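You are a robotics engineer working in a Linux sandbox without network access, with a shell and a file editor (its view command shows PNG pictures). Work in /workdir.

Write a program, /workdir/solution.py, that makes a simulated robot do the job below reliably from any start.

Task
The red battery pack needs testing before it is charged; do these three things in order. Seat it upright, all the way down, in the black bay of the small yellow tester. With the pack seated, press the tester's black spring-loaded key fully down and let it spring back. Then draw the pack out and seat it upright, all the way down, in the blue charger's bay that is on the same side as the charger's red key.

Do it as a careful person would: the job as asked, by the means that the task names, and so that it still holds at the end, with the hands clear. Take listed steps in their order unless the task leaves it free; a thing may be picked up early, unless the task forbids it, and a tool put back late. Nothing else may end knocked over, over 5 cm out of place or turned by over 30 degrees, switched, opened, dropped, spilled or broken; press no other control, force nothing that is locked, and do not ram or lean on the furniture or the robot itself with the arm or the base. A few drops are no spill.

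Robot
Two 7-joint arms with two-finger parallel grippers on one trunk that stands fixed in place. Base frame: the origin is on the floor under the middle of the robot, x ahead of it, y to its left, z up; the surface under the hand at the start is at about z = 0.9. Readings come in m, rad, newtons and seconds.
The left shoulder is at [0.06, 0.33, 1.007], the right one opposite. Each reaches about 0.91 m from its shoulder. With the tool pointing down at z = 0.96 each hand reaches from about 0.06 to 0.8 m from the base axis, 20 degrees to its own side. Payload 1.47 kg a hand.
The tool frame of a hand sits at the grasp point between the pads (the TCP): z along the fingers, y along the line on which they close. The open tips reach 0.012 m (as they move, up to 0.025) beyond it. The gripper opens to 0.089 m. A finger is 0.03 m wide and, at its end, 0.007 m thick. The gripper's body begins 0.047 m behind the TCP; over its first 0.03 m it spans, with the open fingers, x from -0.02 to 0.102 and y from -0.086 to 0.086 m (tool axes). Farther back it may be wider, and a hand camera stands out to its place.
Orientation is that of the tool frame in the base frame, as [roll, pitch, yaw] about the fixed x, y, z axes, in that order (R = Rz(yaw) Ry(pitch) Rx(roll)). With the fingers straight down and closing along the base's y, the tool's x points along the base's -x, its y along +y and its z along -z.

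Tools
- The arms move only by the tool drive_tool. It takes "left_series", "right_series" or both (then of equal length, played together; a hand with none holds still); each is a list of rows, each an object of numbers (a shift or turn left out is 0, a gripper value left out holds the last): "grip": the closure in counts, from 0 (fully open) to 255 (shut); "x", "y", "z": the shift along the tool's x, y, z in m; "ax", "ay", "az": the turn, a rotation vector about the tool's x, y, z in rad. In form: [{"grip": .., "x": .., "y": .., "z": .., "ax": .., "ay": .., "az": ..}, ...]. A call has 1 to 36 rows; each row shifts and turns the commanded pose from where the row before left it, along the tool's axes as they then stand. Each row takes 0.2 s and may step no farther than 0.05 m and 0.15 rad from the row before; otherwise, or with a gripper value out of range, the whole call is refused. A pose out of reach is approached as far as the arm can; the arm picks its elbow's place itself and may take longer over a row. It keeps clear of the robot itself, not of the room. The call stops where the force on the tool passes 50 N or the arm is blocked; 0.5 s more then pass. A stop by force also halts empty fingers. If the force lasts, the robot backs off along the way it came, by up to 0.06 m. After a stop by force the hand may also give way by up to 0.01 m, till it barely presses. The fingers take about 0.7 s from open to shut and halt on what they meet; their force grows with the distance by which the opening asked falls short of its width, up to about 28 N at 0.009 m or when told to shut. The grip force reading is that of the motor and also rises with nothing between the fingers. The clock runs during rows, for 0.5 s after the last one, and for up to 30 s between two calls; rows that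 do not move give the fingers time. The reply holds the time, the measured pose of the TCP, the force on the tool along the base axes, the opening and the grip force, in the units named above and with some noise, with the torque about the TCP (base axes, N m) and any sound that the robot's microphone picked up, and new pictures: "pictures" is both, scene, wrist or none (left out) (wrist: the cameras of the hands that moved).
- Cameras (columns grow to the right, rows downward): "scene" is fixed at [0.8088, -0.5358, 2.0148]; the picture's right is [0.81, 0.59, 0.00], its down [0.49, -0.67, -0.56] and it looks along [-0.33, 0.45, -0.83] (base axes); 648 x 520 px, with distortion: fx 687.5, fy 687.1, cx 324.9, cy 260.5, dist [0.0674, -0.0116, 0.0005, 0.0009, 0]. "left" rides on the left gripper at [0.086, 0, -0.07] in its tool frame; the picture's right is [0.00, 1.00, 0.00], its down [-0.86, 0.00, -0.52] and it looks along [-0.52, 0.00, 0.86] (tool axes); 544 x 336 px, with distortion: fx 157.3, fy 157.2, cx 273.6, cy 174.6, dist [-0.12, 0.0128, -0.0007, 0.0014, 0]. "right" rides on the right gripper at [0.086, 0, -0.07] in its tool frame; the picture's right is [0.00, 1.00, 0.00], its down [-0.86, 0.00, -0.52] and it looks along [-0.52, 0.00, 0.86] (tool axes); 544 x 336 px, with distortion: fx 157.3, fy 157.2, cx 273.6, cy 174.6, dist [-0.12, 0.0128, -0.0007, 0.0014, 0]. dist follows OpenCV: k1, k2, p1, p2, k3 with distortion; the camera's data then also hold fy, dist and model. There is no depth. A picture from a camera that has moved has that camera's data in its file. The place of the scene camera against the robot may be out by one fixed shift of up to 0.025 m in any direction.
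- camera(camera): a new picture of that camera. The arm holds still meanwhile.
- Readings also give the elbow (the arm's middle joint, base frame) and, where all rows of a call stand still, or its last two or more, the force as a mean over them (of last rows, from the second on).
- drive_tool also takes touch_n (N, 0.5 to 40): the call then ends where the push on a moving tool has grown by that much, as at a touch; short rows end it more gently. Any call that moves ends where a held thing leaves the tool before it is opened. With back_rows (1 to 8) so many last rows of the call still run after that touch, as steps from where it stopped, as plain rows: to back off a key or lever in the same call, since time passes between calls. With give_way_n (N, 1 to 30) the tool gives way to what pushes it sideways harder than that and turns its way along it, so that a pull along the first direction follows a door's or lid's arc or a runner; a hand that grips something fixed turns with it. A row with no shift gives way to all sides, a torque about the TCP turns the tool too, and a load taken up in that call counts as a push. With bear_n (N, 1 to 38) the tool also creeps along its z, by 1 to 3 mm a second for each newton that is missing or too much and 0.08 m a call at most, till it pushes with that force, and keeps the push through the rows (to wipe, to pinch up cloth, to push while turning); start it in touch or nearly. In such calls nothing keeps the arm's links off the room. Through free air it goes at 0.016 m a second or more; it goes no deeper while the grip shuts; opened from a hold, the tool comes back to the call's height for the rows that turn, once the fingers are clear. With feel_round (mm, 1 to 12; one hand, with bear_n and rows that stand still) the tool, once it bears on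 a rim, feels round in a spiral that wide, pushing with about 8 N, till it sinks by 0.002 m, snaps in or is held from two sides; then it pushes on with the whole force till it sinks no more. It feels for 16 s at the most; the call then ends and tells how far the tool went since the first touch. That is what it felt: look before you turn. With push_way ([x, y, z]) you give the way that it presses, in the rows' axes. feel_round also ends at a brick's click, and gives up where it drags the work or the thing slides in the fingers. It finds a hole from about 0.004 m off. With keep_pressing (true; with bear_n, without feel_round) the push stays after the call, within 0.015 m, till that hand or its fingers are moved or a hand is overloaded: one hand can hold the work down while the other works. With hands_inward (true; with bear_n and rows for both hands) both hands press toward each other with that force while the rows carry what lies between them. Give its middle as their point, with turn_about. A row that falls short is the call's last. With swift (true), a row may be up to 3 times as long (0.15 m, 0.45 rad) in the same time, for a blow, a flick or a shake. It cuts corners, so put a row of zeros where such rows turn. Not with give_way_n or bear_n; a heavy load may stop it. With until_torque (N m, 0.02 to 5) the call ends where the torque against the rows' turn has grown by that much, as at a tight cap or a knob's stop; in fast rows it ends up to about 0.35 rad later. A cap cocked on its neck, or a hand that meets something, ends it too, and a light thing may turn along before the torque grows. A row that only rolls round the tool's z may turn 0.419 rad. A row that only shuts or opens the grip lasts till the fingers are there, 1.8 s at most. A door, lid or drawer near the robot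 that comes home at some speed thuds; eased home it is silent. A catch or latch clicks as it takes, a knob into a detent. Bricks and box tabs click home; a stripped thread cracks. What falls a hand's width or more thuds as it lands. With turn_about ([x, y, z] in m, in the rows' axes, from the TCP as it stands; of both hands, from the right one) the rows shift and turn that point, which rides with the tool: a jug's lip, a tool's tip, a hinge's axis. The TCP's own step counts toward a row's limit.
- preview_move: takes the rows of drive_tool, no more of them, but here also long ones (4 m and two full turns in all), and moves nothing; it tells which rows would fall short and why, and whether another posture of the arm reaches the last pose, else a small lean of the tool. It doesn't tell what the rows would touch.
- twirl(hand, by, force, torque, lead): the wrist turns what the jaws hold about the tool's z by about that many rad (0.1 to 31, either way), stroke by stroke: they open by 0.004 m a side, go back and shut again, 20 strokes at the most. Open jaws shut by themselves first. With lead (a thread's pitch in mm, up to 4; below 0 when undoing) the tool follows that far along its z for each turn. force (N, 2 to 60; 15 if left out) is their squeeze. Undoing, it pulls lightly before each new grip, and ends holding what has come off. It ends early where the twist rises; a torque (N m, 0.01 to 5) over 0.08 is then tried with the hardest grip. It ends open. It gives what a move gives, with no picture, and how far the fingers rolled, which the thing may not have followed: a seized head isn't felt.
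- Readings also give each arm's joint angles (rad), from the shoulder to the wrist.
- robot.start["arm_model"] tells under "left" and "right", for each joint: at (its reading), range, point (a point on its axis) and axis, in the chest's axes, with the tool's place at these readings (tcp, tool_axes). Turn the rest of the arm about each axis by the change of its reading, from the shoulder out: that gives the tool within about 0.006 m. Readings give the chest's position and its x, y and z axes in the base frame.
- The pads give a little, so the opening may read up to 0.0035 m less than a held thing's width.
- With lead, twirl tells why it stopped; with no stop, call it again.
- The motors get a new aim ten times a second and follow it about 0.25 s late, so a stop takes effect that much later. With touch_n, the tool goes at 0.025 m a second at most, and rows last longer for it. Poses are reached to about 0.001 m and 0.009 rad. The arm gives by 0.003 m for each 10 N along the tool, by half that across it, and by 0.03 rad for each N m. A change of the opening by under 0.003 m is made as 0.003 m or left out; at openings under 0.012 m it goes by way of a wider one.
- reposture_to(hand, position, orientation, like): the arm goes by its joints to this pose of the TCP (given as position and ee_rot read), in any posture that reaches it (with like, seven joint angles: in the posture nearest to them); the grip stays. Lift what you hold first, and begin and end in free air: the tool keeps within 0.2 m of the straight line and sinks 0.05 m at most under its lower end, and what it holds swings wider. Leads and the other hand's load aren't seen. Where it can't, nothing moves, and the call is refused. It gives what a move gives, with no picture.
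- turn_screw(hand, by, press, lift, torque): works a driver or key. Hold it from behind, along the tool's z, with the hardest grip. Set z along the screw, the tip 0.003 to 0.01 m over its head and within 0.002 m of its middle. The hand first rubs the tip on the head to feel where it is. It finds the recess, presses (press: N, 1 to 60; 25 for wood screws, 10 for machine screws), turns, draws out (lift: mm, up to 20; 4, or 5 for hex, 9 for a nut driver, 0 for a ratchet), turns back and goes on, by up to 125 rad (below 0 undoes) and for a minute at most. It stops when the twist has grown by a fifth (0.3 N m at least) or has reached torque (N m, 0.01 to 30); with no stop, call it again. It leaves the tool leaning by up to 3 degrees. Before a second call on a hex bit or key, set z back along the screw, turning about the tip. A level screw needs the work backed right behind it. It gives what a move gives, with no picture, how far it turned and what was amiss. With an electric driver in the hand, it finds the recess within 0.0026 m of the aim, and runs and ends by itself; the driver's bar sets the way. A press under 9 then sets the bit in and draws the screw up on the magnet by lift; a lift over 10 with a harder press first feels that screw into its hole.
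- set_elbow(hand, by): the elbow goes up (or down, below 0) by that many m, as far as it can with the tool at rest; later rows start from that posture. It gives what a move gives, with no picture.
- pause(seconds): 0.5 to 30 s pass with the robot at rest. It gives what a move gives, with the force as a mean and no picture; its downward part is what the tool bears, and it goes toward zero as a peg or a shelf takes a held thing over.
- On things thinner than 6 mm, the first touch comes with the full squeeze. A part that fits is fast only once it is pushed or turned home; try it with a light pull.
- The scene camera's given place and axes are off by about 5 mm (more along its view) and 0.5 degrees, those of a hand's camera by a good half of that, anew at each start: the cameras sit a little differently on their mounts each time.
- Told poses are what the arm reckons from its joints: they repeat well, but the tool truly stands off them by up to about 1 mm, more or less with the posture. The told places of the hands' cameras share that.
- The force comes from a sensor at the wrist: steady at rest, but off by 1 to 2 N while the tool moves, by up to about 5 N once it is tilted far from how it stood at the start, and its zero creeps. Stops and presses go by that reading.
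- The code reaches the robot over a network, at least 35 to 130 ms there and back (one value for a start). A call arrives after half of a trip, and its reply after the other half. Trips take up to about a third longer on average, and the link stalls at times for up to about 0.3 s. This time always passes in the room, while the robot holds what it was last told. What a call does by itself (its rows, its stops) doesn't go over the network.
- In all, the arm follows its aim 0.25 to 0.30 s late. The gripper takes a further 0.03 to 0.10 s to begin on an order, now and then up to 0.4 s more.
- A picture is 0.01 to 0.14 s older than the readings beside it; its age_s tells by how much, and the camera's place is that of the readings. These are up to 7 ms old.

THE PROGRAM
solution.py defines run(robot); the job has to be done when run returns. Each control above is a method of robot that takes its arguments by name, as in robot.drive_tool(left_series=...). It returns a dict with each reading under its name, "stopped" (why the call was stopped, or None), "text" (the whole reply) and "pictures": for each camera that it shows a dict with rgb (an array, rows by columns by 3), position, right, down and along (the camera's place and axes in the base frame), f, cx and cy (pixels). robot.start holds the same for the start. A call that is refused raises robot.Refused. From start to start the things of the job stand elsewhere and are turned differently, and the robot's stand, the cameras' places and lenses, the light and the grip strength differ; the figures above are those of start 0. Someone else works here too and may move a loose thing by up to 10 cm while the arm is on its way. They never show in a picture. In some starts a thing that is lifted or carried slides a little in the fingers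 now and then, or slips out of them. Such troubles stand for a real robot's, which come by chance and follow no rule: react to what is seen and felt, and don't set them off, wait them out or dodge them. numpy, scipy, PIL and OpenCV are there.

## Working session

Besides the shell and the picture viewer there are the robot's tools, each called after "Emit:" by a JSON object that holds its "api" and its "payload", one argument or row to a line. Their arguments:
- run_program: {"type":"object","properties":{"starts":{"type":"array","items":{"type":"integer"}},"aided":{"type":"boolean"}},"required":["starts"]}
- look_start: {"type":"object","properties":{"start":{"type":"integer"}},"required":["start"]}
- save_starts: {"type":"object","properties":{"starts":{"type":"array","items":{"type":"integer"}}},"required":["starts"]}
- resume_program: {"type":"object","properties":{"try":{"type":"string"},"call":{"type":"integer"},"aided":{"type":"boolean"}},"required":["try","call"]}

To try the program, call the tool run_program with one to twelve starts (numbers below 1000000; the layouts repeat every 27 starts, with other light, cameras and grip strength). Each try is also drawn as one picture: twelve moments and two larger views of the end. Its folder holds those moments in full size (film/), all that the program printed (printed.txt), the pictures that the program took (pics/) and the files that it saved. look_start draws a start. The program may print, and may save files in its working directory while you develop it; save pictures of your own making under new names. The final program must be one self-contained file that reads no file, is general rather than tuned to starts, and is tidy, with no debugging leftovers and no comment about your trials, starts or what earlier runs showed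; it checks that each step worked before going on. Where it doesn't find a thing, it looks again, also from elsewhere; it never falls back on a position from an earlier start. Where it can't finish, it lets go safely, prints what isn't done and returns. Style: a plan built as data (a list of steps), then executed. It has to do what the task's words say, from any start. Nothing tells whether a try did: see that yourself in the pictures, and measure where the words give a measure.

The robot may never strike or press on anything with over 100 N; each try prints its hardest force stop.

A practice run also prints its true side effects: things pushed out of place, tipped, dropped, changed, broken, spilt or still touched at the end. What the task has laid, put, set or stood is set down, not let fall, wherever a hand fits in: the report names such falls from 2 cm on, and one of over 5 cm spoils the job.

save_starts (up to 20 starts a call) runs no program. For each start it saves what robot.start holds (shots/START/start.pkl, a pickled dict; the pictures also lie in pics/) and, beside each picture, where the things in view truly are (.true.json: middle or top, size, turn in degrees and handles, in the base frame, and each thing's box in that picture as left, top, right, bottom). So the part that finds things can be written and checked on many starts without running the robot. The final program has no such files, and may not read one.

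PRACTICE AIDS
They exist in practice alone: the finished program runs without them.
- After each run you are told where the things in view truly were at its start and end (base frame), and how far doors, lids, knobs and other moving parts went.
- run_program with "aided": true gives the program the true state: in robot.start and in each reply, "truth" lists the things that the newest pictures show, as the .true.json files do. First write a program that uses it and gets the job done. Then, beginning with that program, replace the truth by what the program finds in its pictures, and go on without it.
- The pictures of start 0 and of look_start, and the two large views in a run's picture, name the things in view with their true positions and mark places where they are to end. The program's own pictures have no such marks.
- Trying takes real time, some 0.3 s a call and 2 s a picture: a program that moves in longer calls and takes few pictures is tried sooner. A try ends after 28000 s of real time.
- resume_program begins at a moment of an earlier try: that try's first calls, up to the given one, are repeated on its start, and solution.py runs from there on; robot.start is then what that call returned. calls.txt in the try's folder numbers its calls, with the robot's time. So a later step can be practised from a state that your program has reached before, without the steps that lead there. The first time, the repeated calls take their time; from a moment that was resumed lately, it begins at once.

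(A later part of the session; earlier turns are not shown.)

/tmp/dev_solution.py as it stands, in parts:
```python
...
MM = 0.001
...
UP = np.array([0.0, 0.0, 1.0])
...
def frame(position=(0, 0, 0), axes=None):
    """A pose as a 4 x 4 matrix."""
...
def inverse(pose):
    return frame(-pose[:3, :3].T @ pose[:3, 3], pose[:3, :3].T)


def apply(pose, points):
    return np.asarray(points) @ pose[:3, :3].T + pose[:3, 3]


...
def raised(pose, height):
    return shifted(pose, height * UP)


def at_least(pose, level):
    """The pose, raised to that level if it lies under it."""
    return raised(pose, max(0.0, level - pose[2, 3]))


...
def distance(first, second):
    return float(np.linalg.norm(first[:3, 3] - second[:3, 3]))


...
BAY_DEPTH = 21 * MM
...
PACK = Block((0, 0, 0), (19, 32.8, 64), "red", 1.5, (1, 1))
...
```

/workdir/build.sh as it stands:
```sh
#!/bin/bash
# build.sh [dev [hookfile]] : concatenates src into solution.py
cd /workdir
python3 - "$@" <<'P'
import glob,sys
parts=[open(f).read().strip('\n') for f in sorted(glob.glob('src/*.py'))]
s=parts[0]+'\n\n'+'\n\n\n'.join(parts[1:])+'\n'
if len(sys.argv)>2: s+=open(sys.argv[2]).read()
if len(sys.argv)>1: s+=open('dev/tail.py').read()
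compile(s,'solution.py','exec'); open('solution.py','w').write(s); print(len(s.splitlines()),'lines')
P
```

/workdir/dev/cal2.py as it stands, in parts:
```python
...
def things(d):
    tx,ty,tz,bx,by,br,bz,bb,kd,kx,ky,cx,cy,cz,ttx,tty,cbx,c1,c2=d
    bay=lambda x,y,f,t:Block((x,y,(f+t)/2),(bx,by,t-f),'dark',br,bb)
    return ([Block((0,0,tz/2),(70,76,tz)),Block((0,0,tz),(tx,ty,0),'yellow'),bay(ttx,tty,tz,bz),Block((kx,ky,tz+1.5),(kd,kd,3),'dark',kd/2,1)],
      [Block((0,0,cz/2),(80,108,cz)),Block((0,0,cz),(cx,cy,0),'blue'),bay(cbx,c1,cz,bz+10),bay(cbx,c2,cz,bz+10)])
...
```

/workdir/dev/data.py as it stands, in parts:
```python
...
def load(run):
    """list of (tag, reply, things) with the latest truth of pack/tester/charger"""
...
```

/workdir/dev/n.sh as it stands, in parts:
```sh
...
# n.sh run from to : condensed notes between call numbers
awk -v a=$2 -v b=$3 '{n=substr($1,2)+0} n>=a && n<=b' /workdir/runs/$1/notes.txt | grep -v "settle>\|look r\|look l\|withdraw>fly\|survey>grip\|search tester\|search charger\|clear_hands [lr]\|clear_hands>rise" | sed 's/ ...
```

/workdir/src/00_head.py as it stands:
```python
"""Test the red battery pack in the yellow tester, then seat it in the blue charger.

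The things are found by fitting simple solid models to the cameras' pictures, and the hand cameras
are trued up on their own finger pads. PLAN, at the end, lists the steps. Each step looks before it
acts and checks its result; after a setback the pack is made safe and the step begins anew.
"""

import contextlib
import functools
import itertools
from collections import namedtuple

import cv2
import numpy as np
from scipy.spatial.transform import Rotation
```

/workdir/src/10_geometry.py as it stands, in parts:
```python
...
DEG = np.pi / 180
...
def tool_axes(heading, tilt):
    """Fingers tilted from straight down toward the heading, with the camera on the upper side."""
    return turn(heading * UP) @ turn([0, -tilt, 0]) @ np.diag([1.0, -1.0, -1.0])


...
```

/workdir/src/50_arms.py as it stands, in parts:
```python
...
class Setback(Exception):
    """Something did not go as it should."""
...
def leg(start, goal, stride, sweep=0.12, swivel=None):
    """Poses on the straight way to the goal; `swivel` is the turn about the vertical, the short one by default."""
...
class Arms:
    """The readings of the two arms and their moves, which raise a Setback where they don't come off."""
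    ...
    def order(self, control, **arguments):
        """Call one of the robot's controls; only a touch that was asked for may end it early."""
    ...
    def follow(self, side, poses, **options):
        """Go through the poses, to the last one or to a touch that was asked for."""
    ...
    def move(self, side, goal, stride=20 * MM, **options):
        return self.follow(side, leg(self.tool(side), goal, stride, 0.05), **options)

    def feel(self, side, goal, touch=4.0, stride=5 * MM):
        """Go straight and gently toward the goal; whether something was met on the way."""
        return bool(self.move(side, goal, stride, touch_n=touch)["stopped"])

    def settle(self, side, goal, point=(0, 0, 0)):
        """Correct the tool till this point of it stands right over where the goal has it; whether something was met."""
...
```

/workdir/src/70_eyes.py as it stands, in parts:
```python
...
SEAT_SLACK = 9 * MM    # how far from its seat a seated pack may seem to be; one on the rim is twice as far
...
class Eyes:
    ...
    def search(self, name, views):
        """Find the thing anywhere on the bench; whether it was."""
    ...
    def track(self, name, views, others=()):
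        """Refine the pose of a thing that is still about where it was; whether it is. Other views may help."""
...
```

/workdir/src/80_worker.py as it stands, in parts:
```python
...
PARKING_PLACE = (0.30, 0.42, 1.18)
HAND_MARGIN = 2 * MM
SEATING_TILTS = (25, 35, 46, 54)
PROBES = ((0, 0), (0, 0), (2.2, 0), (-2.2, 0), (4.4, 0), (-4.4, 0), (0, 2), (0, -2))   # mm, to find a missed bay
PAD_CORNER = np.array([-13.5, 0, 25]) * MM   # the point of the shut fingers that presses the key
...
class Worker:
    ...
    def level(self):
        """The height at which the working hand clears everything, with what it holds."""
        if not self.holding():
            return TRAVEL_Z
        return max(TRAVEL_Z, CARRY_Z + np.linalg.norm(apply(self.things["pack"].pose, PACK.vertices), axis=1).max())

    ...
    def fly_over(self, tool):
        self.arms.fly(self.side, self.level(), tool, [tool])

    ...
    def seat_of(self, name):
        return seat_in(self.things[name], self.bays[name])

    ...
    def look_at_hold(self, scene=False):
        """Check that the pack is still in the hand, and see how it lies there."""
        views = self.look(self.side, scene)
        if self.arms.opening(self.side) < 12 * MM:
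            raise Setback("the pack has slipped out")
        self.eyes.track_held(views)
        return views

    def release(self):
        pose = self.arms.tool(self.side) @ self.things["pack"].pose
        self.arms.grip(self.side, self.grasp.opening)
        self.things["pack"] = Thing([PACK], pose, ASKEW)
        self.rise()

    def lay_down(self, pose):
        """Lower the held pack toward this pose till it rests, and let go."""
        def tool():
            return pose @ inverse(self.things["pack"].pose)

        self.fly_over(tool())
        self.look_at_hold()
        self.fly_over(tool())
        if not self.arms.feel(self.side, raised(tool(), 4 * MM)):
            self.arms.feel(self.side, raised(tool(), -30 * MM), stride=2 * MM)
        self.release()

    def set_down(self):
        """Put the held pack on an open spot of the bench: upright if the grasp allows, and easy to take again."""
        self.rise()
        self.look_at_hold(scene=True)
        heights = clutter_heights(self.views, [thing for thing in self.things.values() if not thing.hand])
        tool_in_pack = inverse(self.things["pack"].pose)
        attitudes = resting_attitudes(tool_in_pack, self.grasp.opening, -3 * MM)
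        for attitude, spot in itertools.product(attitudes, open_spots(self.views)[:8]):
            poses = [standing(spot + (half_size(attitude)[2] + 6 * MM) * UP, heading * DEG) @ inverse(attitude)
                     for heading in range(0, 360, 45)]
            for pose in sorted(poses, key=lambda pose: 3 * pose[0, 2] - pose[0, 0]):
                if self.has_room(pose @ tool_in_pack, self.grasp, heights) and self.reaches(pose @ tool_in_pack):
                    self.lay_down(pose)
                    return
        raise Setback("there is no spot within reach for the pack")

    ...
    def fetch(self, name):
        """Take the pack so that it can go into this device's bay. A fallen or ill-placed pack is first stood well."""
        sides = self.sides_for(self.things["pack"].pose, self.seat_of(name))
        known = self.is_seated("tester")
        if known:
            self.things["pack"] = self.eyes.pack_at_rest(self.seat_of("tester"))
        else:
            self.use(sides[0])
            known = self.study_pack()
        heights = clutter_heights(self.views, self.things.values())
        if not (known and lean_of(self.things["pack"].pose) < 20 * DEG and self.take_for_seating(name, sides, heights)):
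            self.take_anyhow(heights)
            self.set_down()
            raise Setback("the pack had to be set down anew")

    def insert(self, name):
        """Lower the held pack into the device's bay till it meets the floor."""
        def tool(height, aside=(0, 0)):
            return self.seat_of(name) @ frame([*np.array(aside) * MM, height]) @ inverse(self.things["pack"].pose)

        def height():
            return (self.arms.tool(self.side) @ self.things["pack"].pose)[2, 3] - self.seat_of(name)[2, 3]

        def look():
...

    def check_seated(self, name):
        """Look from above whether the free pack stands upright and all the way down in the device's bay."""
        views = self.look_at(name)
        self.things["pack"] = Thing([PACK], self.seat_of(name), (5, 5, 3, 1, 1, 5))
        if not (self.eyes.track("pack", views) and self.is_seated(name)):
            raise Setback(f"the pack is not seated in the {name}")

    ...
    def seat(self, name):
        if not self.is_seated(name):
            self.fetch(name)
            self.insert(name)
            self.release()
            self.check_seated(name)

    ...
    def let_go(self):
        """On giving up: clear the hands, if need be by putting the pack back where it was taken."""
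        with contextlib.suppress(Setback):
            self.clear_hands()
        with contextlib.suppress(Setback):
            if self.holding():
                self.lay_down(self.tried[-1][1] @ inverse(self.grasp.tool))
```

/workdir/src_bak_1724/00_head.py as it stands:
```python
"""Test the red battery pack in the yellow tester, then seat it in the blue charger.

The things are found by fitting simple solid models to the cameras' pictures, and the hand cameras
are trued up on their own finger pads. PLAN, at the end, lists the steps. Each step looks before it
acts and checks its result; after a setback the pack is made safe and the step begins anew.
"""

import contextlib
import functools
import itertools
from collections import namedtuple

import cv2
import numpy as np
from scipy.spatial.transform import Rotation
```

```bash
cd /workdir && python3 - <<'P'
def sub(f,a,b):
    s=open(f).read(); assert s.count(a)==1,(f,a,s.count(a)); open(f,'w').write(s.replace(a,b))
f='src/80_worker.py'
sub(f,'''HAND_MARGIN = 2 * MM
''','''HAND_MARGIN = 2 * MM
MOST_SLIDE = 18 * MM   # of the pack in the fingers; any more, and it hangs by its edge
''')
s=open(f).read()
a=s.index('    def lay_down(self, pose):'); b=s.index('    def set_down(self):')
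s=s[:a]+'''    def lower(self, pose):
        """Lower the held pack from above toward this pose till it rests, and let go."""
        tool = pose @ inverse(self.things["pack"].pose)
        self.arms.move(self.side, at_least(tool, self.arms.tool(self.side)[2, 3]), 5 * MM)
        if not self.arms.feel(self.side, raised(tool, 4 * MM)):
            self.arms.feel(self.side, raised(tool, -30 * MM), stride=2 * MM)
        self.release()

    def put_back(self):
        """Lower the held pack into the place that it was taken from, which is right under it."""
        origin = self.tried[-1][1] @ inverse(self.grasp.tool)
        if "tester" in self.things and distance(origin, self.seat_of("tester")) < SEAT_SLACK:
            self.insert("tester")
        else:
            self.lower(origin)

'''+s[b:]
a=s.index('    def insert(self, name):'); b=s.index('    def check_seated(self, name):')
s=s[:a]+'''    def tool_for_bay(self, name, height=0.0, aside=(0, 0)):
        """The tool's pose that has the held pack this far over its seat in the device, and so many mm aside."""
        return self.seat_of(name) @ frame([*np.array(aside) * MM, height]) @ inverse(self.things["pack"].pose)

    def look_at_bay(self, name):
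        views = self.look_at_hold(scene=True)
        if not (self.eyes.track(name, views[:1]) or self.eyes.search(name, views)):
            raise Setback(f"the {name} is no longer to be seen")

    def carry_to(self, name):
        """Bring the held pack over the device's bay, with a look at the bay from short of it."""
        self.fly_over(at_least(self.tool_for_bay(name, aside=(-60, 0)), self.level()))
        self.look_at_bay(name)
        for _ in range(3):
            self.fly_over(self.tool_for_bay(name))
            self.look_at_bay(name)
            if np.linalg.norm((self.arms.tool(self.side) - self.tool_for_bay(name))[:2, 3]) < 8 * MM:
                break

    def insert(self, name):
        """Lower the held pack from above into the device's bay till it meets the floor, and let go."""
        def height():
            return (self.arms.tool(self.side) @ self.things["pack"].pose)[2, 3] - self.seat_of(name)[2, 3]

        self.arms.feel(self.side, self.tool_for_bay(name, BAY_DEPTH + 12 * MM))
        for aside in PROBES:
            if height() < BAY_DEPTH + 8 * MM:
                self.arms.move(self.side, raised(self.arms.tool(self.side), BAY_DEPTH + 10 * MM - height()))
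            self.look_at_bay(name)
            above = self.tool_for_bay(name, BAY_DEPTH + 5 * MM, aside)
            foot = apply(self.things["pack"].pose, -PACK.half[2] * UP)
            if self.arms.feel(self.side, above, stride=2 * MM) or self.arms.settle(self.side, above, foot):
                continue
            for touch in (3.5, 7.0):
                met = self.arms.feel(self.side, raised(self.arms.tool(self.side), -height() - 8 * MM), touch, 2 * MM)
                if height() < 3 * MM and met:
                    self.release()
                    return
                if height() > BAY_DEPTH - 3 * MM:
                    break
        raise Setback(f"the pack does not go down in the {name}'s bay")

'''+s[b:]
open(f,'w').write(s)
sub(f,'''                    self.lay_down(pose)
''','''                    self.fly_over(pose @ tool_in_pack)
                    self.look_at_hold()
                    self.lower(pose)
''')
sub(f,'''            raise Setback("the pack had to be set down anew")
''','''            raise Setback("the pack had to be set down anew")
        if distance(self.things["pack"].guess, self.things["pack"].pose) > MOST_SLIDE:
            self.put_back()
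            raise Setback("the pack slid too far in the fingers and was put back")
''')
sub(f,'''            self.insert(name)
            self.release()
''','''            self.carry_to(name)
            self.insert(name)
''')
sub(f,'''                self.lay_down(self.tried[-1][1] @ inverse(self.grasp.tool))
''','''                self.fly_over(self.tried[-1][1])
                self.put_back()
''')
P
awk 'length>120' src/*.py; ./build.sh dev; cat dev/drop.py
```

```text
1320 lines

def _hook(rec, name, where, kw):
    st = _TEST.setdefault('st', {})
    if not st:
        rng = np.random.default_rng(int(abs(sum(rec.start['left_position']) + rec.start['right_position'][0]) * 1e5) + int(rec.start['pictures']['scene']['position'][0]*1e5))
        kind = rng.choice(['take>rise>move', 'take>rise>move', 'insert>fly'])
        st.update(kind=kind, n=int(rng.choice([1, 2, 2, 2] if kind != 'insert>fly' else [2, 3, 3, 4])), u=0.35 + 0.65 * rng.random(), seen=0)
    if name == 'drive_tool' and where.endswith(st['kind']):
        st['seen'] += 1
        if st['seen'] == st['n']:
            key = next(k for k in kw if k.endswith('series')); rows = [dict(r) for r in kw[key]]
            k = int(st['u'] * len(rows)); rows = (rows[:k + 2] + [{}, {}])[:k + 3] + [{} for _ in range(5)]
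            rows[k]['grip'] = 110; rows[k + 3]['grip'] = 255
            rec.note('DROP', st, k); print('practice drop', st['kind'], st['n'], round(st['u'], 2))
            return {**kw, key: rows[:36]}
_TEST = {'hook': _hook}
```

```bash
cd /workdir && cat > dev/putback.py <<'P'

def _hook(rec, name, where, kw):
    global MOST_SLIDE
    st = _TEST.setdefault('st', {'n': 0})
    if name == 'drive_tool' and where.endswith('take_for_seating>take>rise>lift>move'):
        st['n'] += 1
        MOST_SLIDE = -1 if st['n'] in (1, 3) else 18 * MM
_TEST = {'hook': _hook}
P
sed -i "s/'take>rise>move', 'take>rise>move', 'insert>fly'/'take>rise>lift>move', 'take>rise>lift>move', 'carry_to>fly'/; s/!= 'insert>fly'/!= 'carry_to>fly'/" dev/drop.py
./build.sh dev dev/putback.py
```

```text
1328 lines
```

Emit:
{"api": "run_program", "payload": {
  "starts": [103,2,5],
  "aided": true
}}

```text
start 103: the program ran to its end; ended at 917 s after 604 calls; force stops 0; side effects: none; picture: runs/016_start103/film.png
truly, at the start (base frame, m): battery pack middle [0.448, -0.143, 0.932], turned 112.0 degrees; tester bay top [0.679, 0.062, 0.937], turned -90.0 degrees; test key middle [0.647, 0.028, 0.935], slid to -0.0 (shut 0.0, open 0.002); charger right bay top [0.828, 0.029, 0.947], turned -90.0 degrees; battery pack middle [0.5, -0.17, 0.932], turned -90.0 degrees; knurled shaft cap middle [0.595, -0.135, 0.942], turned -90.0 degrees; brushless motor middle [0.595, -0.135, 0.922], turned -90.0 degrees; knurled shaft cap middle [0.615, -0.075, 0.942], turned -90.0 degrees; insulating tape middle [0.575, 0.05, 0.909], turned -90.0 degrees; brushless motor middle [0.615, -0.075, 0.922], turned -90.0 degrees; soldering iron cord middle [0.646, 0.211, 0.906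]; battery tester middle [0.665, 0.05, 0.929], turned -90.0 degrees
truly, at the end (base frame, m): battery pack middle [0.422, -0.011, 0.932], turned -90.0 degrees; tester bay top [0.679, 0.062, 0.937], turned -90.0 degrees; test key middle [0.647, 0.028, 0.935], slid to -0.0 (shut 0.0, open 0.002); charger right bay top [0.828, 0.029, 0.947], turned -90.0 degrees; battery pack middle [0.5, -0.17, 0.932], turned -90.0 degrees; knurled shaft cap middle [0.595, -0.135, 0.942], turned -90.0 degrees; knurled shaft cap middle [0.615, -0.075, 0.942], turned -90.0 degrees; brushless motor middle [0.595, -0.135, 0.922], turned -90.0 degrees; brushless motor middle [0.615, -0.075, 0.922], turned -90.0 degrees; insulating tape middle [0.577, 0.05, 0.909], turned -90.0 degrees; nut middle [0.705, -0.145, 0.907], turned -56.0 degrees; nut middle [0.705, -0.085, 0.907], turned -90.0 degrees; nut middle [0.717, -0.175, 0.907], turned -39.0 degrees; nut middle [0.717, -0.115, 0.907], turned -73.0 degrees; nail brush middle [0.575, 0.42, 0.917], turned -86.0 degrees; battery tester middle [0.665, 0.05, 0.929], turned -90.0 degrees
truly, parts that move: test key slides from 0 (shut) to 2 (open) mm: -0 at the start, -0 to -0 on the way, -0 at the end; temperature dial turns from 0 (shut) to 270 (open) degrees: 90 at the start, 90 to 90 on the way, 90 at the end; soldering station power key slides from 0 (shut) to 2 (open) mm: -0 at the start, -0 to -0 on the way, -0 at the end; charger power key slides from 0 (shut) to 2 (open) mm: -0 at the start, -0 to -0 on the way, -0 at the end
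 is now the measured one
Setback (seat the pack in the tester): stopped in row 2 (right hand): the arm was blocked (upper arm on something outside); the commanded pose is now the measured one
Setback (seat the pack in the tester): stopped in row 2 (right hand): the arm was blocked (upper arm on something outside); the commanded pose is now the measured one
Setback (seat the pack in the tester): stopped in row 2 (right hand): the arm was blocked (upper arm on something outside); the commanded pose is now the measured one
Setback (seat the pack in the tester): stopped in row 2 (right hand): the arm was blocked (upper arm on something outside); the commanded pose is now the measured one
Setback (seat the pack in the tester): stopped in row 2 (right hand): the arm was blocked (upper arm on something outside); the commanded pose is now the measured one
Setback (seat the pack in the tester): stopped in row 2 (right hand): the arm was blocked (upper arm on something outside); the commanded pose is now the measured one
Setback (seat the pack in the tester): stopped in row 2 (right hand): the arm was blocked (upper arm on something outside); the commanded pose is now the measured one
Setback (seat the pack in the tester): stopped in row 2 (right hand): the arm was blocked (upper arm on something outside); the commanded pose is now the measured one
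Setback (seat the pack in the tester): stopped in row 2 (right hand): the arm was blocked (upper arm on something outside); the commanded pose is now the measured one
Setback (seat the pack in the tester): stopped in row 2 (right hand): the arm was blocked (upper arm on something outside); the commanded pose is now the measured one
Setback (seat the pack in the tester): stopped in row 2 (right hand): the arm was blocked (upper arm on something outside); the commanded pose is now the measured one
Setback (seat the pack in the tester): stopped in row 2 (right hand): the arm was blocked (upper arm on something outside); the commanded pose is now the measured one
Setback (seat the pack in the tester): stopped in row 2 (right hand): the arm was blocked (upper arm on something outside); the commanded pose is now the measured one
Setback (seat the pack in the tester): stopped in row 2 (right hand): the arm was blocked (upper arm on something outside); the commanded pose is now the measured one
Not done: seat the pack in the tester; press the tester's key; seat the pack in the charger, on the side of its red key; clear the hands

start 2: the program ran to its end; ended at 483 s after 333 calls; force stops 0; side effects: none; picture: runs/016_start2/film.png
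truly, at the start (base frame, m): battery pack middle [0.286, -0.012, 0.932], turned -142.0 degrees; tester bay top [0.629, 0.012, 0.937], turned -90.0 degrees; test key middle [0.597, -0.022, 0.935], slid to -0.0 (shut 0.0, open 0.002); charger right bay top [0.778, -0.021, 0.947], turned -90.0 degrees; battery pack middle [0.45, -0.22, 0.932], turned -90.0 degrees; knurled shaft cap middle [0.545, -0.185, 0.942], turned -90.0 degrees; insulating tape middle [0.525, 0.0, 0.909], turned -90.0 degrees; knurled shaft cap middle [0.565, -0.125, 0.942], turned -90.0 degrees; brushless motor middle [0.545, -0.185, 0.922], turned -90.0 degrees; soldering iron cord middle [0.596, 0.161, 0.906]; brushless motor middle [0.565, -0.125, 0.922], turned -90.0 degrees; battery tester middle [0.615, 0.0, 0.929], turned -90.0 degrees; nail brush middle [0.525, 0.37, 0.917], turned -86.0 degrees; circuit board middle [0.62, 0.315, 0.905], turned -96.0 degrees; nut middle [0.655, -0.195, 0.907], turned -56.0 degrees; nut middle [0.655, -0.135, 0.907], turned -90.0 degrees
truly, at the end (base frame, m): battery pack middle [0.778, -0.02, 0.979], turned -91.0 degrees; tester bay top [0.629, 0.012, 0.937], turned -90.0 degrees; test key middle [0.597, -0.022, 0.935], slid to -0.0 (shut 0.0, open 0.002); charger right bay top [0.778, -0.021, 0.947], turned -90.0 degrees; knurled shaft cap middle [0.545, -0.185, 0.942], turned -90.0 degrees; knurled shaft cap middle [0.565, -0.125, 0.942], turned -90.0 degrees; battery pack middle [0.45, -0.22, 0.932], turned -90.0 degrees; brushless motor middle [0.545, -0.185, 0.922], turned -90.0 degrees; brushless motor middle [0.565, -0.125, 0.922], turned -90.0 degrees; insulating tape middle [0.525, 0.0, 0.909], turned -90.0 degrees; nut middle [0.655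, -0.135, 0.907], turned -90.0 degrees; nut middle [0.655, -0.195, 0.907], turned -56.0 degrees; nut middle [0.667, -0.165, 0.907], turned -73.0 degrees; battery tester middle [0.615, 0.0, 0.929], turned -90.0 degrees; nut middle [0.667, -0.225, 0.907], turned -39.0 degrees; hex key middle [0.72, -0.17, 0.905], turned -80.0 degrees
truly, parts that move: test key slides from 0 (shut) to 2 (open) mm: -0 at the start, -0 to 2 on the way, -0 at the end; temperature dial turns from 0 (shut) to 270 (open) degrees: 90 at the start, 90 to 90 on the way, 90 at the end; soldering station power key slides from 0 (shut) to 2 (open) mm: -0 at the start, -0 to -0 on the way, -0 at the end; front sensor cable third length turns from 0 (shut) to 100 (open) degrees: -0 at the start, -0 to -0 on the way, -0 at the end; battery lead third length turns from 0 (shut) to 100 (open) degrees: -0 at the start, -0 to -0 on the way, -0 at the end; black jumper wire fourth length turns from 0 (shut) to 100 (open) degrees: 0 at the start, 0 to 0 on the way, 0 at the end; charger power key slides from 0 (shut) to 2 (open) mm: -0 at the start, -0 to -0 on the way, -0 at the end
Setback (seat the pack in the tester): stopped in row 4 (left hand): the held thing left the tool; the commanded pose is now the measured one
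Setback (seat the pack in the tester): the fingers did not close on the pack
Setback (seat the pack in the tester): stopped in row 4 (right hand): the held thing left the tool; the commanded pose is now the measured one
Setback (seat the pack in the tester): the pack had to be set down anew
Setback (seat the pack in the charger, on the side of its red key): the pack slid too far in the fingers and was put back
Done: the pack is tested and seated in the charger.

start 5: the program ran to its end; ended at 639 s after 416 calls; force stops 0; side effects: none; picture: runs/016_start5/film.png
truly, at the start (base frame, m): battery pack middle [0.498, 0.058, 0.932], turned 144.0 degrees; tester bay top [0.679, 0.112, 0.937], turned -90.0 degrees; test key middle [0.647, 0.078, 0.935], slid to -0.0 (shut 0.0, open 0.002); charger right bay top [0.828, 0.079, 0.947], turned -90.0 degrees; insulating tape middle [0.575, 0.1, 0.909], turned -90.0 degrees; battery pack middle [0.5, -0.12, 0.932], turned -90.0 degrees; soldering iron cord middle [0.646, 0.261, 0.906]; battery tester middle [0.665, 0.1, 0.929], turned -90.0 degrees; nail brush middle [0.575, 0.47, 0.917], turned -86.0 degrees; knurled shaft cap middle [0.595, -0.085, 0.942], turned -90.0 degrees; knurled shaft cap middle [0.615, -0.025, 0.942], turned -90.0 degrees; brushless motor middle [0.595, -0.085, 0.922], turned -90.0 degrees; brushless motor middle [0.615, -0.025, 0.922], turned -90.0 degrees; circuit board middle [0.67, 0.415, 0.905], turned -96.0 degrees
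truly, at the end (base frame, m): battery pack middle [0.827, 0.079, 0.979], turned -90.0 degrees; tester bay top [0.679, 0.112, 0.937], turned -90.0 degrees; test key middle [0.647, 0.078, 0.935], slid to -0.0 (shut 0.0, open 0.002); charger right bay top [0.828, 0.079, 0.947], turned -90.0 degrees; insulating tape middle [0.586, 0.099, 0.909], turned -88.0 degrees; battery tester middle [0.665, 0.1, 0.929], turned -90.0 degrees; knurled shaft cap middle [0.615, -0.025, 0.942], turned -90.0 degrees; soldering iron cord middle [0.646, 0.261, 0.906]; brushless motor middle [0.615, -0.025, 0.922], turned -90.0 degrees; knurled shaft cap middle [0.595, -0.085, 0.942], turned -90.0 degrees; battery pack middle [0.5, -0.12, 0.932], turned -90.0 degrees; brushless motor middle [0.595, -0.085, 0.922], turned -90.0 degrees; nut middle [0.705, -0.035, 0.907], turned -90.0 degrees; temperature dial middle [0.779, 0.252, 0.929], turned to 90.0 degrees (shut 0.0, open 270.0); nut middle [0.717, -0.065, 0.907], turned -73.0 degrees; nail brush middle [0.575, 0.47, 0.917], turned -86.0 degrees
truly, parts that move: test key slides from 0 (shut) to 2 (open) mm: -0 at the start, -0 to 2 on the way, -0 at the end; soldering station power key slides from 0 (shut) to 2 (open) mm: -0 at the start, -0 to -0 on the way, -0 at the end; charger power key slides from 0 (shut) to 2 (open) mm: -0 at the start, -0 to -0 on the way, -0 at the end; temperature dial turns from 0 (shut) to 270 (open) degrees: 90 at the start, 90 to 90 on the way, 90 at the end; third motor phase lead third length turns from 0 (shut) to 100 (open) degrees: -0 at the start, -0 to -0 on the way, -0 at the end; first motor phase lead third length turns from 0 (shut) to 100 (open) degrees: -0 at the start, -0 to -0 on the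 way, -0 at the end; red jumper wire fourth length turns from 0 (shut) to 100 (open) degrees: 0 at the start, 0 to 0 on the way, 0 at the end
Setback (seat the pack in the tester): stopped in row 6 (left hand): the held thing left the tool; the commanded pose is now the measured one
Setback (seat the pack in the tester): stopped in row 6 (left hand): the held thing left the tool; the commanded pose is now the measured one
Setback (seat the pack in the tester): stopped in row 15 (left hand): the held thing left the tool; the commanded pose is now the measured one
Setback (seat the pack in the tester): stopped in row 5 (right hand): the held thing left the tool; the commanded pose is now the measured one
Setback (seat the pack in the tester): stopped in row 6 (right hand): the held thing left the tool; the commanded pose is now the measured one
Setback (seat the pack in the tester): the pack had to be set down anew
Setback (seat the pack in the tester): stopped in row 5 (left hand): the held thing left the tool; the commanded pose is now the measured one
Done: the pack is tested and seated in the charger.
```

```bash
cd /workdir; cut -c1-170 runs/016_start103/printed.txt | uniq -c; n=$(grep -m1 "blocked" runs/016_start103/notes.txt | cut -d' ' -f1 | tr -d '['); echo first $n; awk -v a=$((n-45)) -v b=$((n+12)) '{n=substr($1,2)+0} n>=a && n<=b' runs/016_start103/notes.txt | grep -v "settle>\|look r\|look l\|search tester\|search charger" | sed 's/seat>//; s/fetch>//; s/ hand would fall short//; s/; another posture.*//; s/the force on the tool changed.*/touch/; s/stopped in row/row/;  s/  */ /g' | cut -c1-170
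```

```text
      1 Setback (seat the pack in the tester): stopped in row 5 (right hand): the held thing left the tool; the commanded pose is now the measured one
      1 Setback (seat the pack in the tester): the fingers did not close on the pack
      1 Setback (seat the pack in the tester): stopped in row 5 (right hand): the held thing left the tool; the commanded pose is now the measured one
      1 Setback (seat the pack in the tester): the pack had to be set down anew
      1 Setback (seat the pack in the tester): stopped in row 5 (right hand): the held thing left the tool; the commanded pose is now the measured one
      1 Setback (seat the pack in the tester): the pack had to be set down anew
      3 Setback (seat the pack in the tester): stopped in row 6 (left hand): the held thing left the tool; the commanded pose is now the measured one
      1 Setback (seat the pack in the tester): the pack had to be set down anew
      1 Setback (seat the pack in the tester): stopped in row 17 (right hand): the held thing left the tool; the commanded pose is now the measured one
      1 Setback (seat the pack in the tester): the pack had to be set down anew
      1 Setback (seat the pack in the tester): stopped in row 12 (right hand): the arm was blocked (upper arm on something outside); the commanded pose is now the measured one
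     17 Setback (seat the pack in the tester): stopped in row 2 (right hand): the arm was blocked (upper arm on something outside); the commanded pose is now the measured one
      1 Not done: seat the pack in the tester; press the tester's key; seat the pack in the charger, on the side of its red key; clear the hands
first 551
[506 803.0] survey>look_round>withdraw>fly r [ 580.1 -120.3 1150.8] F [0.1, -0.7, -0.2] w 0.0888 q7 0.487 
[507 803.8] survey>look_round>grip r [ 579.9 -120.4 1150.7] F [-0.1, -0.6, -0.1] w 0.0888 q7 0.485 
[509 805.3] survey>look_round>withdraw>fly l [ 580.3 120. 1150.4] F [-0.5, -0.6, -0.4] w 0.0888 q7 0.436 
[510 806.1] survey>look_round>grip l [ 580.2 120.3 1150.2] F [-0.7, -0.2, -0.6] w 0.0888 q7 0.435 
[512 808.1] search pack True [0.87 0.84 0.84] [403. -16.9 909.5] 114.3 lean 90.0 ('TRUE', [0.403, -0.018, 0.91], -156.0, 90)
[514 816.5] use>withdraw>fly r [ 301.1 -420.7 1181. ] F [0.1, -0.7, 0.0] w 0.0888 q7 -0.387 
[517 818.8] study_pack>fly l [ 402. -15.9 1064.5] F [0.1, 0.0, 0.0] w 0.0888 q7 0.869 
[518 821.6] study_pack>feel>move l [ 403.2 -17.9 1009. ] F [-0.1, -0.2, -0.2] w 0.0888 q7 0.902 
[519 822.6] search pack True [0.88 0.87 0.83] [402.8 -17.4 909.4] 114.1 lean 90.0 ('TRUE', [0.403, -0.018, 0.91], -156.0, 90)
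[519 822.6] track pack True [0.95] [402.8 -17.4 909.4] 114.1 lean 90.0 ('TRUE', [0.403, -0.018, 0.91], -156.0, 90)
[520 829.1] take_anyhow>use>withdraw>fly>lift>move l [ 404.2 -18.2 1105.3] F [0.1, -0.6, 0.0] w 0.0888 q7 0.899 
[522 833.0] take_anyhow>use>withdraw>fly l [ 299.8 420.8 1181.4] F [0.1, -0.2, -0.4] w 0.0888 q7 -0.405 
[525 837.1] take_anyhow>take>fly r [ 392.5 4.5 1063.5] F [-0.1, -0.8, 0.1] w 0.0888 q7 1.499 
[526 838.3] take_anyhow>take>grip r [ 392.5 4.7 1063.7] F [0.0, -0.6, -0.1] w 0.0489 q7 1.499 
[527 839.3] track pack True [1.] [402.8 -17.5 909.4] -65.9 lean 90.0 ('TRUE', [0.403, -0.018, 0.91], -156.0, 90)
[528 840.5] take_anyhow>take>move r [ 392.5 4.7 1063.7] F [-0.2, -0.6, -0.2] w 0.0489 q7 1.499 
[529 844.9] take_anyhow>take>feel>move r [392.9 4.9 972.4] F [0.1, -0.6, -0.1] w 0.0489 q7 1.559 
[530 847.0] take_anyhow>take>feel>move r [393.1 5.2 932.6] F [0.0, -0.7, -0.1] w 0.0489 q7 1.593 
[535 851.4] take_anyhow>take>grip r [392.8 5.2 933.1] F [-0.4, -0.7, -0.3] w 0.034 q7 1.592 
[536 853.5] take_anyhow>take>rise>lift>move r [ 392.7 5.2 1072. ] F [0.0, -0.9, -1.0] w 0.034 q7 1.496 
[537 854.5] track_held pack True [0.96 0.96 0.96] [ 402.7 -16.3 1047.8] -66.3 lean 89.7 slid [0.1 1.3 0.3] ('TRUE', [0.403, -0.017, 1.048], -156.0, 90)
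[538 855.6] track_held pack True [0.96 0.96 0.96] [ 402.6 -16.1 1047.9] -66.3 lean 90.3 slid [ 0.1 1.4 -0.3] ('TRUE', [0.403, -0.017, 1.048], -156.0, 90)
[541 862.8] set_down>fly r [ 443.5 -10.7 1072.3] F [-0.1, -0.8, -0.8] w 0.034 q7 0.639 
[542 863.8] track_held pack True [0.63 0.4 0.4 ] [ 418.1 -10.5 1047.6] -0.1 lean 1.8 slid [-1.7 0.7 -2.1] ('TRUE', [0.42, -0.011, 1.048], -90.0, 0)
[543 864.7] set_down>lower>move r [ 443.6 -10.2 1071.3] F [0.2, -0.6, -1.0] w 0.034 q7 0.667 
[544 869.7] set_down>lower>feel>move r [446.8 -10.6 965.5] F [0.3, -0.7, -0.6] w 0.034 q7 0.284 
[545 871.9] set_down>lower>feel>move r [446.6 -10.4 955.3] F [0.6, -0.8, 0.4] w 0.034 q7 0.269 row 8 (right hand): touch
[546 872.9] set_down>lower>release>grip r [446.6 -10.4 955.3] F [0.4, -0.9, 0.1] w 0.0491 q7 0.269 
[547 876.6] set_down>lower>release>rise>lift>move r [ 445.7 -10.7 1064.1] F [0.3, -0.5, -0.1] w 0.0491 q7 0.803 
[548 877.4] clear_hands r [ 445.9 -10.8 1063.8] F [0.5, -0.8, -0.1] w 0.0491 q7 0.806 
[549 878.7] clear_hands>withdraw>fly>lift>move r [ 444.2 -11. 1070.4] F [0.3, -0.9, -0.2] w 0.0491 q7 0.841 SHORT
[551 881.6] clear_hands>withdraw>fly r [ 472.1 -123.9 1114. ] F [0.2, -0.7, -0.3] w 0.0491 q7 -0.291 row 12 (right hand): the arm was blocked (upper arm on some 
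[552 882.4] clear_hands r [ 472.6 -123.9 1113.8] F [0.2, -0.6, -0.5] w 0.0491 q7 -0.29 
[554 883.4] clear_hands>withdraw>fly r [ 473.1 -124.8 1115.9] F [0.1, -0.7, -0.4] w 0.0491 q7 -0.293 row 2 (right hand): the arm was blocked (upper arm on somet 
[555 884.2] clear_hands r [ 473.3 -124.8 1115.7] F [0.3, -0.7, -0.3] w 0.0491 q7 -0.291 
[557 885.2] clear_hands>withdraw>fly r [ 472.3 -127.1 1121.6] F [0.2, -0.6, -0.4] w 0.0491 q7 -0.298 row 2 (right hand): the arm was blocked (upper arm on somet 
[558 886.0] clear_hands r [ 471.9 -127.1 1121.4] F [0.1, -0.8, -0.3] w 0.0491 q7 -0.3 
[560 886.9] clear_hands>withdraw>fly r [ 471.9 -129.7 1125.6] F [0.2, -0.6, -0.2] w 0.0491 q7 -0.305 row 2 (right hand): the arm was blocked (upper arm on somet 
[561 887.7] clear_hands r [ 471.9 -129.6 1125.6] F [0.1, -0.8, -0.2] w 0.0491 q7 -0.305 
[563 888.7] clear_hands>withdraw>fly r [ 473.3 -130.5 1126.8] F [0.0, -0.6, -0.2] w 0.0491 q7 -0.307 row 2 (right hand): the arm was blocked (upper arm on somet 
```

View /workdir/runs/016_start103/film.png

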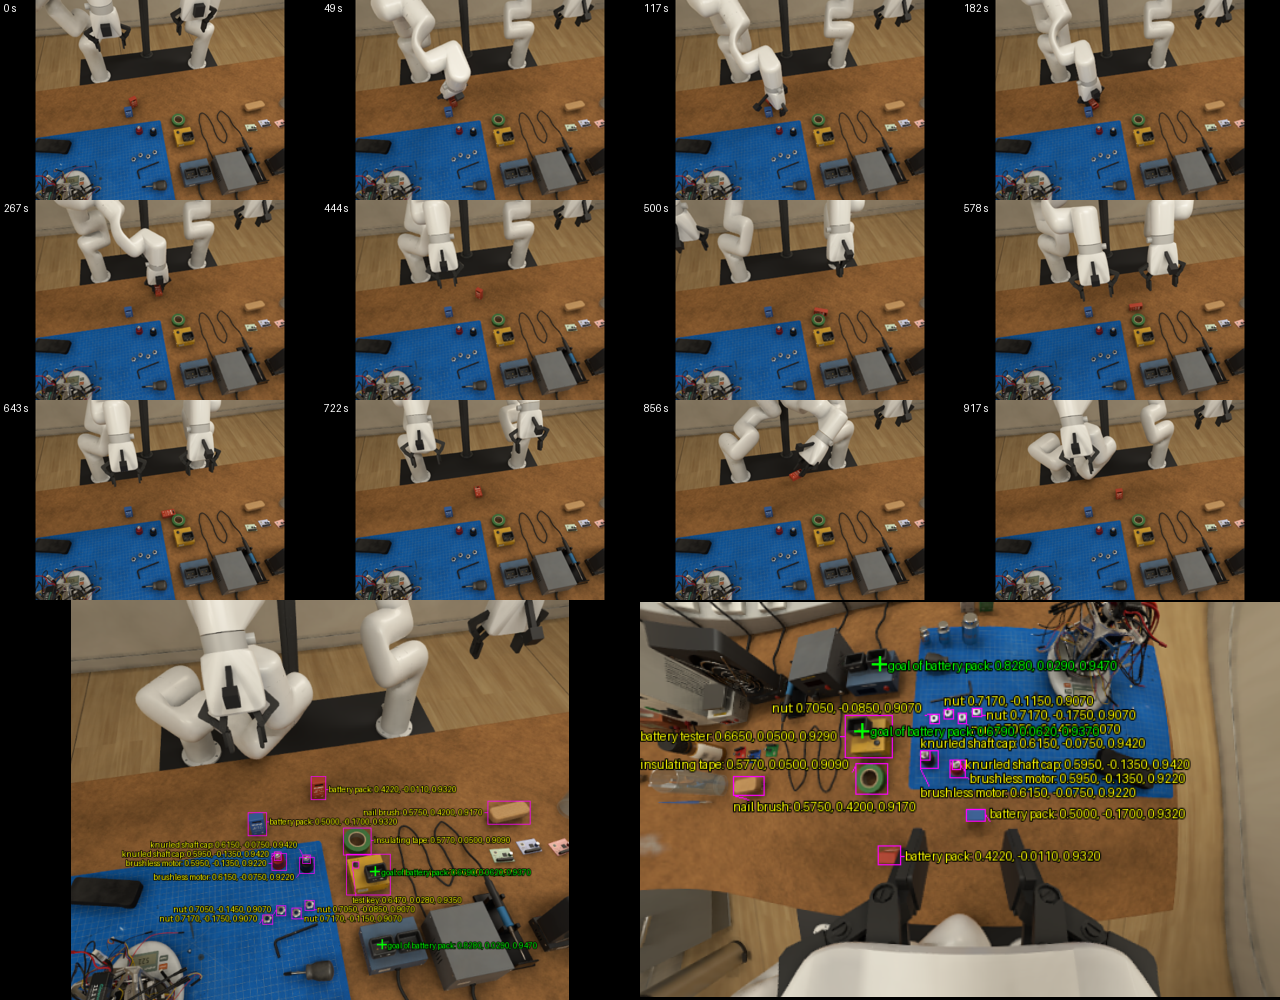

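```bash
cd /workdir && python3 - <<'P'
import pickle, numpy as np,glob
log=pickle.load(open('runs/016_start103/log2.pkl','rb'))
last=None
for i,(n,kw,r,w) in enumerate(log[:556]):
    if n=='preview_move' or not isinstance(r,dict): continue
    if 'right_series' in kw:
        e=np.array(r['right_elbow'])
        if (last is None or np.linalg.norm(e-last)>0.04) and i>330:
            print(i+1,w[-40:],np.round(np.array(r['right_position'])*1000),np.round(r['right_ee_rot'],2),'elbow',np.round(e*1000),r['right_joint angles']); last=e
print(log[548][2]['text'].split('right_elbow')[1][:400])
del log
for f in sorted(glob.glob('runs/01[1-6]*/log2.pkl')):
    try: log=pickle.load(open(f,'rb'))
    except Exception as e: continue
    out=[]
    for h in('left','right'):
        Z=[(r[h+'_elbow'][2],i+1,w[-25:],r[h+'_elbow'][:2]) for i,(n,kw,r,w) in enumerate(log) if isinstance(r,dict) and h+'_elbow' in r]
        look=[r[h+'_elbow'][2] for i,(n,kw,r,w) in enumerate(log) if isinstance(r,dict) and h+'_elbow' in r and 'look_round>look' in w]
        m=min(Z); out.append(f"{h[0]} {m[0]:.2f}@{m[1]} {m[2]} look {min(look):.2f}")
    print(f.split('/')[1],len(log),' | '.join(out))
P
```

```text
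360 survey>look_round>withdraw>fly [ 479. -150. 1119.] [ 3.14 -0.52  0.01] elbow [ -48. -251. 1273.] [-0.379, -0.592, 0.689, 2.199, 0.26, 0.916, 0.204]
368 survey>look_round>withdraw>fly [ 581. -121. 1150.] [ 3.14 -0.52 -0.  ] elbow [  74. -283. 1301.] [-0.67, -0.152, 1.049, 1.784, -0.086, 0.955, 0.443]
373 seat>fetch>use>withdraw>fly [ 299. -420. 1179.] [-3.14 -0.   -0.  ] elbow [ -55. -253. 1271.] [-0.552, -0.656, 0.101, 1.99, 0.066, 1.806, -0.454]
403 survey>look_round>withdraw>fly [ 380. -221. 1140.] [ 3.14 -0.52 -0.  ] elbow [-137. -210. 1195.] [-0.44, -1.042, 0.496, 2.388, 0.482, 1.208, -0.108]
411 survey>look_round>withdraw>fly [ 480. -150. 1120.] [-3.14 -0.52 -0.  ] elbow [ -53. -200. 1249.] [-0.627, -0.726, 0.834, 2.18, 0.501, 0.988, 0.033]
416 seat>fetch>use>withdraw>fly [ 300. -420. 1180.] [3.14 0.   0.  ] elbow [ -48. -243. 1270.] [-0.623, -0.661, 0.145, 1.984, 0.089, 1.81, -0.489]
453 survey>look_round>withdraw>fly [ 580. -120. 1150.] [ 3.14 -0.52 -0.  ] elbow [  68. -268. 1298.] [-0.827, -0.206, 1.169, 1.782, 0.0, 0.956, 0.386]
461 survey>look_round>withdraw>fly [ 380. -220. 1139.] [-3.13 -0.53  0.  ] elbow [-144. -242. 1205.] [-0.309, -1.002, 0.438, 2.412, 0.386, 1.145, -0.024]
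466 seat>fetch>use>withdraw>fly [ 300. -420. 1181.] [-3.14  0.    0.  ] elbow [ -63. -276. 1272.] [-0.405, -0.648, 0.026, 1.983, 0.016, 1.805, -0.384]
477 seat>fetch>take_anyhow>take>fly [ 388.   -9. 1065.] [ 3.14 -0.96 -0.01] elbow [-172. -184. 1122.] [-0.382, -1.236, 1.18, 2.466, 0.714, 0.621, 0.428]
489 seat>fetch>set_down>fly [ 395.  -10. 1065.] [3.14 0.44 2.83] elbow [  27. -309. 1302.] [0.288, -0.232, 0.595, 2.051, -0.3, 1.131, -1.841]
490 seat>fetch>set_down>fly [ 397.  -10. 1065.] [-3.14  0.58 -3.14] elbow [ -13. -325. 1296.] [0.314, -0.382, 0.545, 2.257, -0.318, 0.852, -2.112]
498 clear_hands>withdraw>fly [ 480. -150. 1119.] [ 3.14 -0.52 -0.  ] elbow [ -41. -273. 1281.] [-0.257, -0.536, 0.606, 2.199, 0.15, 0.902, 0.293]
506 survey>look_round>withdraw>fly [ 580. -120. 1151.] [-3.14 -0.52 -0.  ] elbow [  77. -296. 1302.] [-0.414, -0.115, 0.82, 1.791, -0.152, 0.951, 0.487]
514 seat>fetch>use>withdraw>fly [ 301. -421. 1181.] [-3.14  0.    0.  ] elbow [ -62. -276. 1273.] [-0.407, -0.641, 0.023, 1.977, 0.017, 1.806, -0.387]
525 seat>fetch>take_anyhow>take>fly [ 392.    4. 1064.] [ 3.14 -0.79 -1.15] elbow [ -13.  -77. 1146.] [-1.091, -1.103, 1.431, 1.503, 0.304, 1.723, 1.499]
530 seat>fetch>take_anyhow>take>feel>move [393.   5. 933.] [-3.14 -0.78 -1.16] elbow [ -38.  -66. 1103.] [-1.03, -1.234, 1.576, 1.735, 0.456, 1.504, 1.593]
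536 at>fetch>take_anyhow>take>rise>lift>move [ 393.    5. 1072.] [-3.14 -0.78 -1.16] elbow [ -11.  -78. 1150.] [-1.096, -1.089, 1.422, 1.484, 0.304, 1.735, 1.496]
541 seat>fetch>set_down>fly [ 444.  -11. 1072.] [-3.14  0.79  0.01] elbow [ 299. -206. 1134.] [-2.529, -0.995, 2.391, 0.379, 1.098, 2.562, 0.639]
544 seat>fetch>set_down>lower>feel>move [447. -11. 966.] [ 3.14  0.82 -0.  ] elbow [ 250. -153. 1152.] [-2.232, -0.946, 2.241, 0.955, 0.899, 2.3, 0.284]
547 ch>set_down>lower>release>rise>lift>move [ 446.  -11. 1064.] [-3.14  0.83  0.  ] elbow [ 304. -213. 1130.] [-2.531, -1.237, 0.998, 0.375, 2.648, 2.833, 0.803]
551 clear_hands>withdraw>fly [ 472. -124. 1114.] [-3.14 -0.28  0.  ] elbow [ 277. -127.  986.] [-2.375, -1.817, 0.068, 1.871, 2.119, 2.85, -0.291]
: [0.305, -0.2179, 1.1341]
right hand out of reach, approached as far as the arm can: row 1 (row 1: joint 5 at its end (1 is at the shoulder); short by 0.008 m and 0.0 rad)
right joints allow a turn about the tool's z of: [1.92, -3.491]
chest position: [0.0001, 0.0001, 1.0071]
chest axes: [[1.0, 0.0, 0.0], [0.0, 1.0, 0.0], [0.0, 0.0, 1.0]]
011_start1 282 l 1.18@270 seat>insert>feel>move look 1.22 | r 1.22@204 how>take>settle>feel>move look 1.23
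011_start14 275 l 1.23@171 survey>look_round>grip look 1.23 | r 1.15@141 tch>take_anyhow>take>move look 1.19
011_start16 340 l 1.21@333 seat>insert>feel>move look 1.24 | r 1.17@222 tch>set_down>lay_down>fly look 1.24
011_start18 732 l 1.11@610 tch>take_anyhow>take>grip look 1.24 | r 1.16@730 clear_hands>rise>move look 1.23
011_start19 931 l 1.13@76 ake_anyhow>take>rise>move look 1.16 | r 1.20@890 at>fetch>use>withdraw>fly look 1.22
011_start2 471 l 1.24@47 survey>look_round>grip look 1.24 | r 1.14@302 tch>set_down>lay_down>fly look 1.23
011_start3 192 l 1.18@180 >insert>look_at_hold>look look 1.24 | r 1.23@53 y>look_round>withdraw>fly look 1.23
011_start5 383 l 1.15@376 seat>insert>feel>move look 1.17 | r 1.18@124 ake_anyhow>take>feel>move look 1.22
013_start10 191 l 1.18@186 seat>release>rise>move look 1.23 | r 1.24@47 y>look_round>withdraw>fly look 1.24
013_start11 839 l 1.15@832 seat>insert>feel>move look 1.18 | r 1.18@775 t_down>lay_down>feel>move look 1.23
013_start19 219 l 1.15@109 seat>fetch>study_pack>fly look 1.24 | r 1.20@33 seat>insert>fly look 1.24
013_start20 246 l 1.23@239 seat>insert>feel>move look 1.24 | r 1.23@60 at>fetch>use>withdraw>fly look 1.24
013_start22 144 l 1.16@137 seat>insert>feel>move look 1.24 | r 1.18@37 seat>insert>fly look 1.24
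013_start4 139 l 1.19@134 seat>release>rise>move look 1.24 | r 1.23@112 take_for_seating>take>fly look 1.24
013_start6 158 l 1.20@153 seat>release>rise>move look 1.24 | r 1.24@87 survey>look_round>grip look 1.24
013_start7 241 l 1.23@234 seat>insert>feel>move look 1.24 | r 1.14@163 ake_anyhow>take>feel>move look 1.24
013_start9 219 l 1.16@213 seat>release>grip look 1.24 | r 1.17@49 seat>insert>feel>move look 1.21
014_start100 97 l 1.21@91 seat>release>grip look 1.29 | r 1.20@42 seat>release>rise>move look 1.29
014_start101 100 l 1.23@84 seat>insert>fly look 1.29 | r 1.23@42 seat>insert>feel>move look 1.29
014_start103 302 l 1.15@297 seat>release>rise>move look 1.24 | r 1.12@112 y>look_round>withdraw>fly look 1.12
014_start24 148 l 1.21@141 seat>insert>feel>move look 1.24 | r 1.20@94 seat>release>rise>move look 1.23
014_start25 98 l 1.18@82 seat>insert>fly look 1.29 | r 1.27@11 at>fetch>use>withdraw>fly look 1.29
014_start26 93 l 1.21@86 seat>insert>feel>move look 1.29 | r 1.27@14 seat>fetch>study_pack>fly look 1.29
015_start103 534 l 1.10@532 ds>withdraw>fly>lift>move look 1.22 | r 1.15@64 tch>take_anyhow>take>move look 1.21
015_start104 108 l 1.14@106 ds>withdraw>fly>lift>move look 1.29 | r 1.14@45 se>withdraw>fly>lift>move look 1.29
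015_start105 101 l 1.21@99 ds>withdraw>fly>lift>move look 1.29 | r 1.18@47 se>withdraw>fly>lift>move look 1.29
015_start106 100 l 1.18@98 ds>withdraw>fly>lift>move look 1.29 | r 1.27@14 seat>fetch>study_pack>fly look 1.29
015_start107 99 l 1.21@97 ds>withdraw>fly>lift>move look 1.29 | r 1.26@11 at>fetch>use>withdraw>fly look 1.30
015_start108 105 l 1.19@103 ds>withdraw>fly>lift>move look 1.30 | r 1.21@52 ress_key>use>withdraw>fly look 1.29
016_start103 605 l 1.21@458 y>look_round>withdraw>fly look 1.21 | r 0.99@557 clear_hands>withdraw>fly look 1.19
016_start2 334 l 1.23@123 survey>look_round>grip look 1.23 | r 1.16@332 ds>withdraw>fly>lift>move look 1.24
016_start5 417 l 1.15@410 seat>insert>feel>move look 1.17 | r 1.02@209 tch>take_anyhow>take>grip look 1.20
```

```bash
cd /workdir && python3 - <<'P'
import pickle,glob,numpy as np
for s in (0,5,12):
    st=pickle.load(open(f'shots/{s}/start.pkl','rb')); m=st['arm_model']['right']
    A=np.array(m['tool_axes']); 
    print(st['chest position'],np.round(m['point'],3).tolist()[:2], 'wrist in tool',np.round((np.array(m['point'])[4:]-m['tcp'])@A.T,3).tolist())
P
cat src/00_head.py src/10_geometry.py src/20_things.py src/50_arms.py > solution.py; cat >> solution.py <<'P'

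def run(robot):
    A=Arms(robot); s='right'
    def show(t,r=None):
        R=A.readings; print(t,R.get('time'),np.round(A.tool(s)[:3,3],3),R['right_elbow'],R['right_joint angles'], (r['text'].split('right_elbow')[1][25:200].replace('\n',' | ') if r else ''))
    def elbow(by):
        try: show('elbow',A.order(robot.set_elbow,hand=s,by=by))
        except Setback as e: print('refused',e)
    show('start'); elbow(0.3); elbow(0.3)
    poses=leg(A.tool(s),frame((0.48,-0.15,1.12),tool_axes(0,30*DEG)),30*MM)
    for i in range(0,len(poses),4):
        try: show('fly',A.follow(s,poses[i:i+4]))
        except Setback as e: print(e); break
    elbow(0.3); elbow(0.3); elbow(0.02)
    g=frame((0.48,-0.15,1.12),tool_axes(0,30*DEG))
    try: show('repost',A.order(robot.reposture_to,hand=s,position=g[:3,3].tolist(),orientation=Rotation.from_matrix(g[:3,:3]).as_euler('xyz').tolist(),like=[0.81,-0.332,-0.061,1.487,-0.021,1.984,0.5]))
    except Setback as e: print('refused',e)
    elbow(0.3)
P
sed -n 545,549p runs/016_start103/calls.txt
```

```text
[-0.0001, 0.0001, 1.0072] [[0.06, -0.33, 0.0], [0.06, -0.33, 0.0]] wrist in tool [[0.056, -0.051, -0.247], [0.056, -0.051, -0.247], [0.0, -0.0, -0.15]]
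[0.0001, -0.0001, 1.007] [[0.06, -0.33, 0.0], [0.06, -0.33, 0.0]] wrist in tool [[0.054, -0.053, -0.247], [0.054, -0.053, -0.247], [-0.0, 0.0, -0.15]]
[0.0, 0.0001, 1.0071] [[0.06, -0.33, 0.0], [0.06, -0.33, 0.0]] wrist in tool [[0.058, -0.049, -0.247], [0.058, -0.049, -0.247], [0.0, 0.0, -0.15]]
545 872.9 s drive_tool
546 876.6 s drive_tool
547 877.4 s drive_tool
548 878.7 s drive_tool
549 878.8 s preview_move
```

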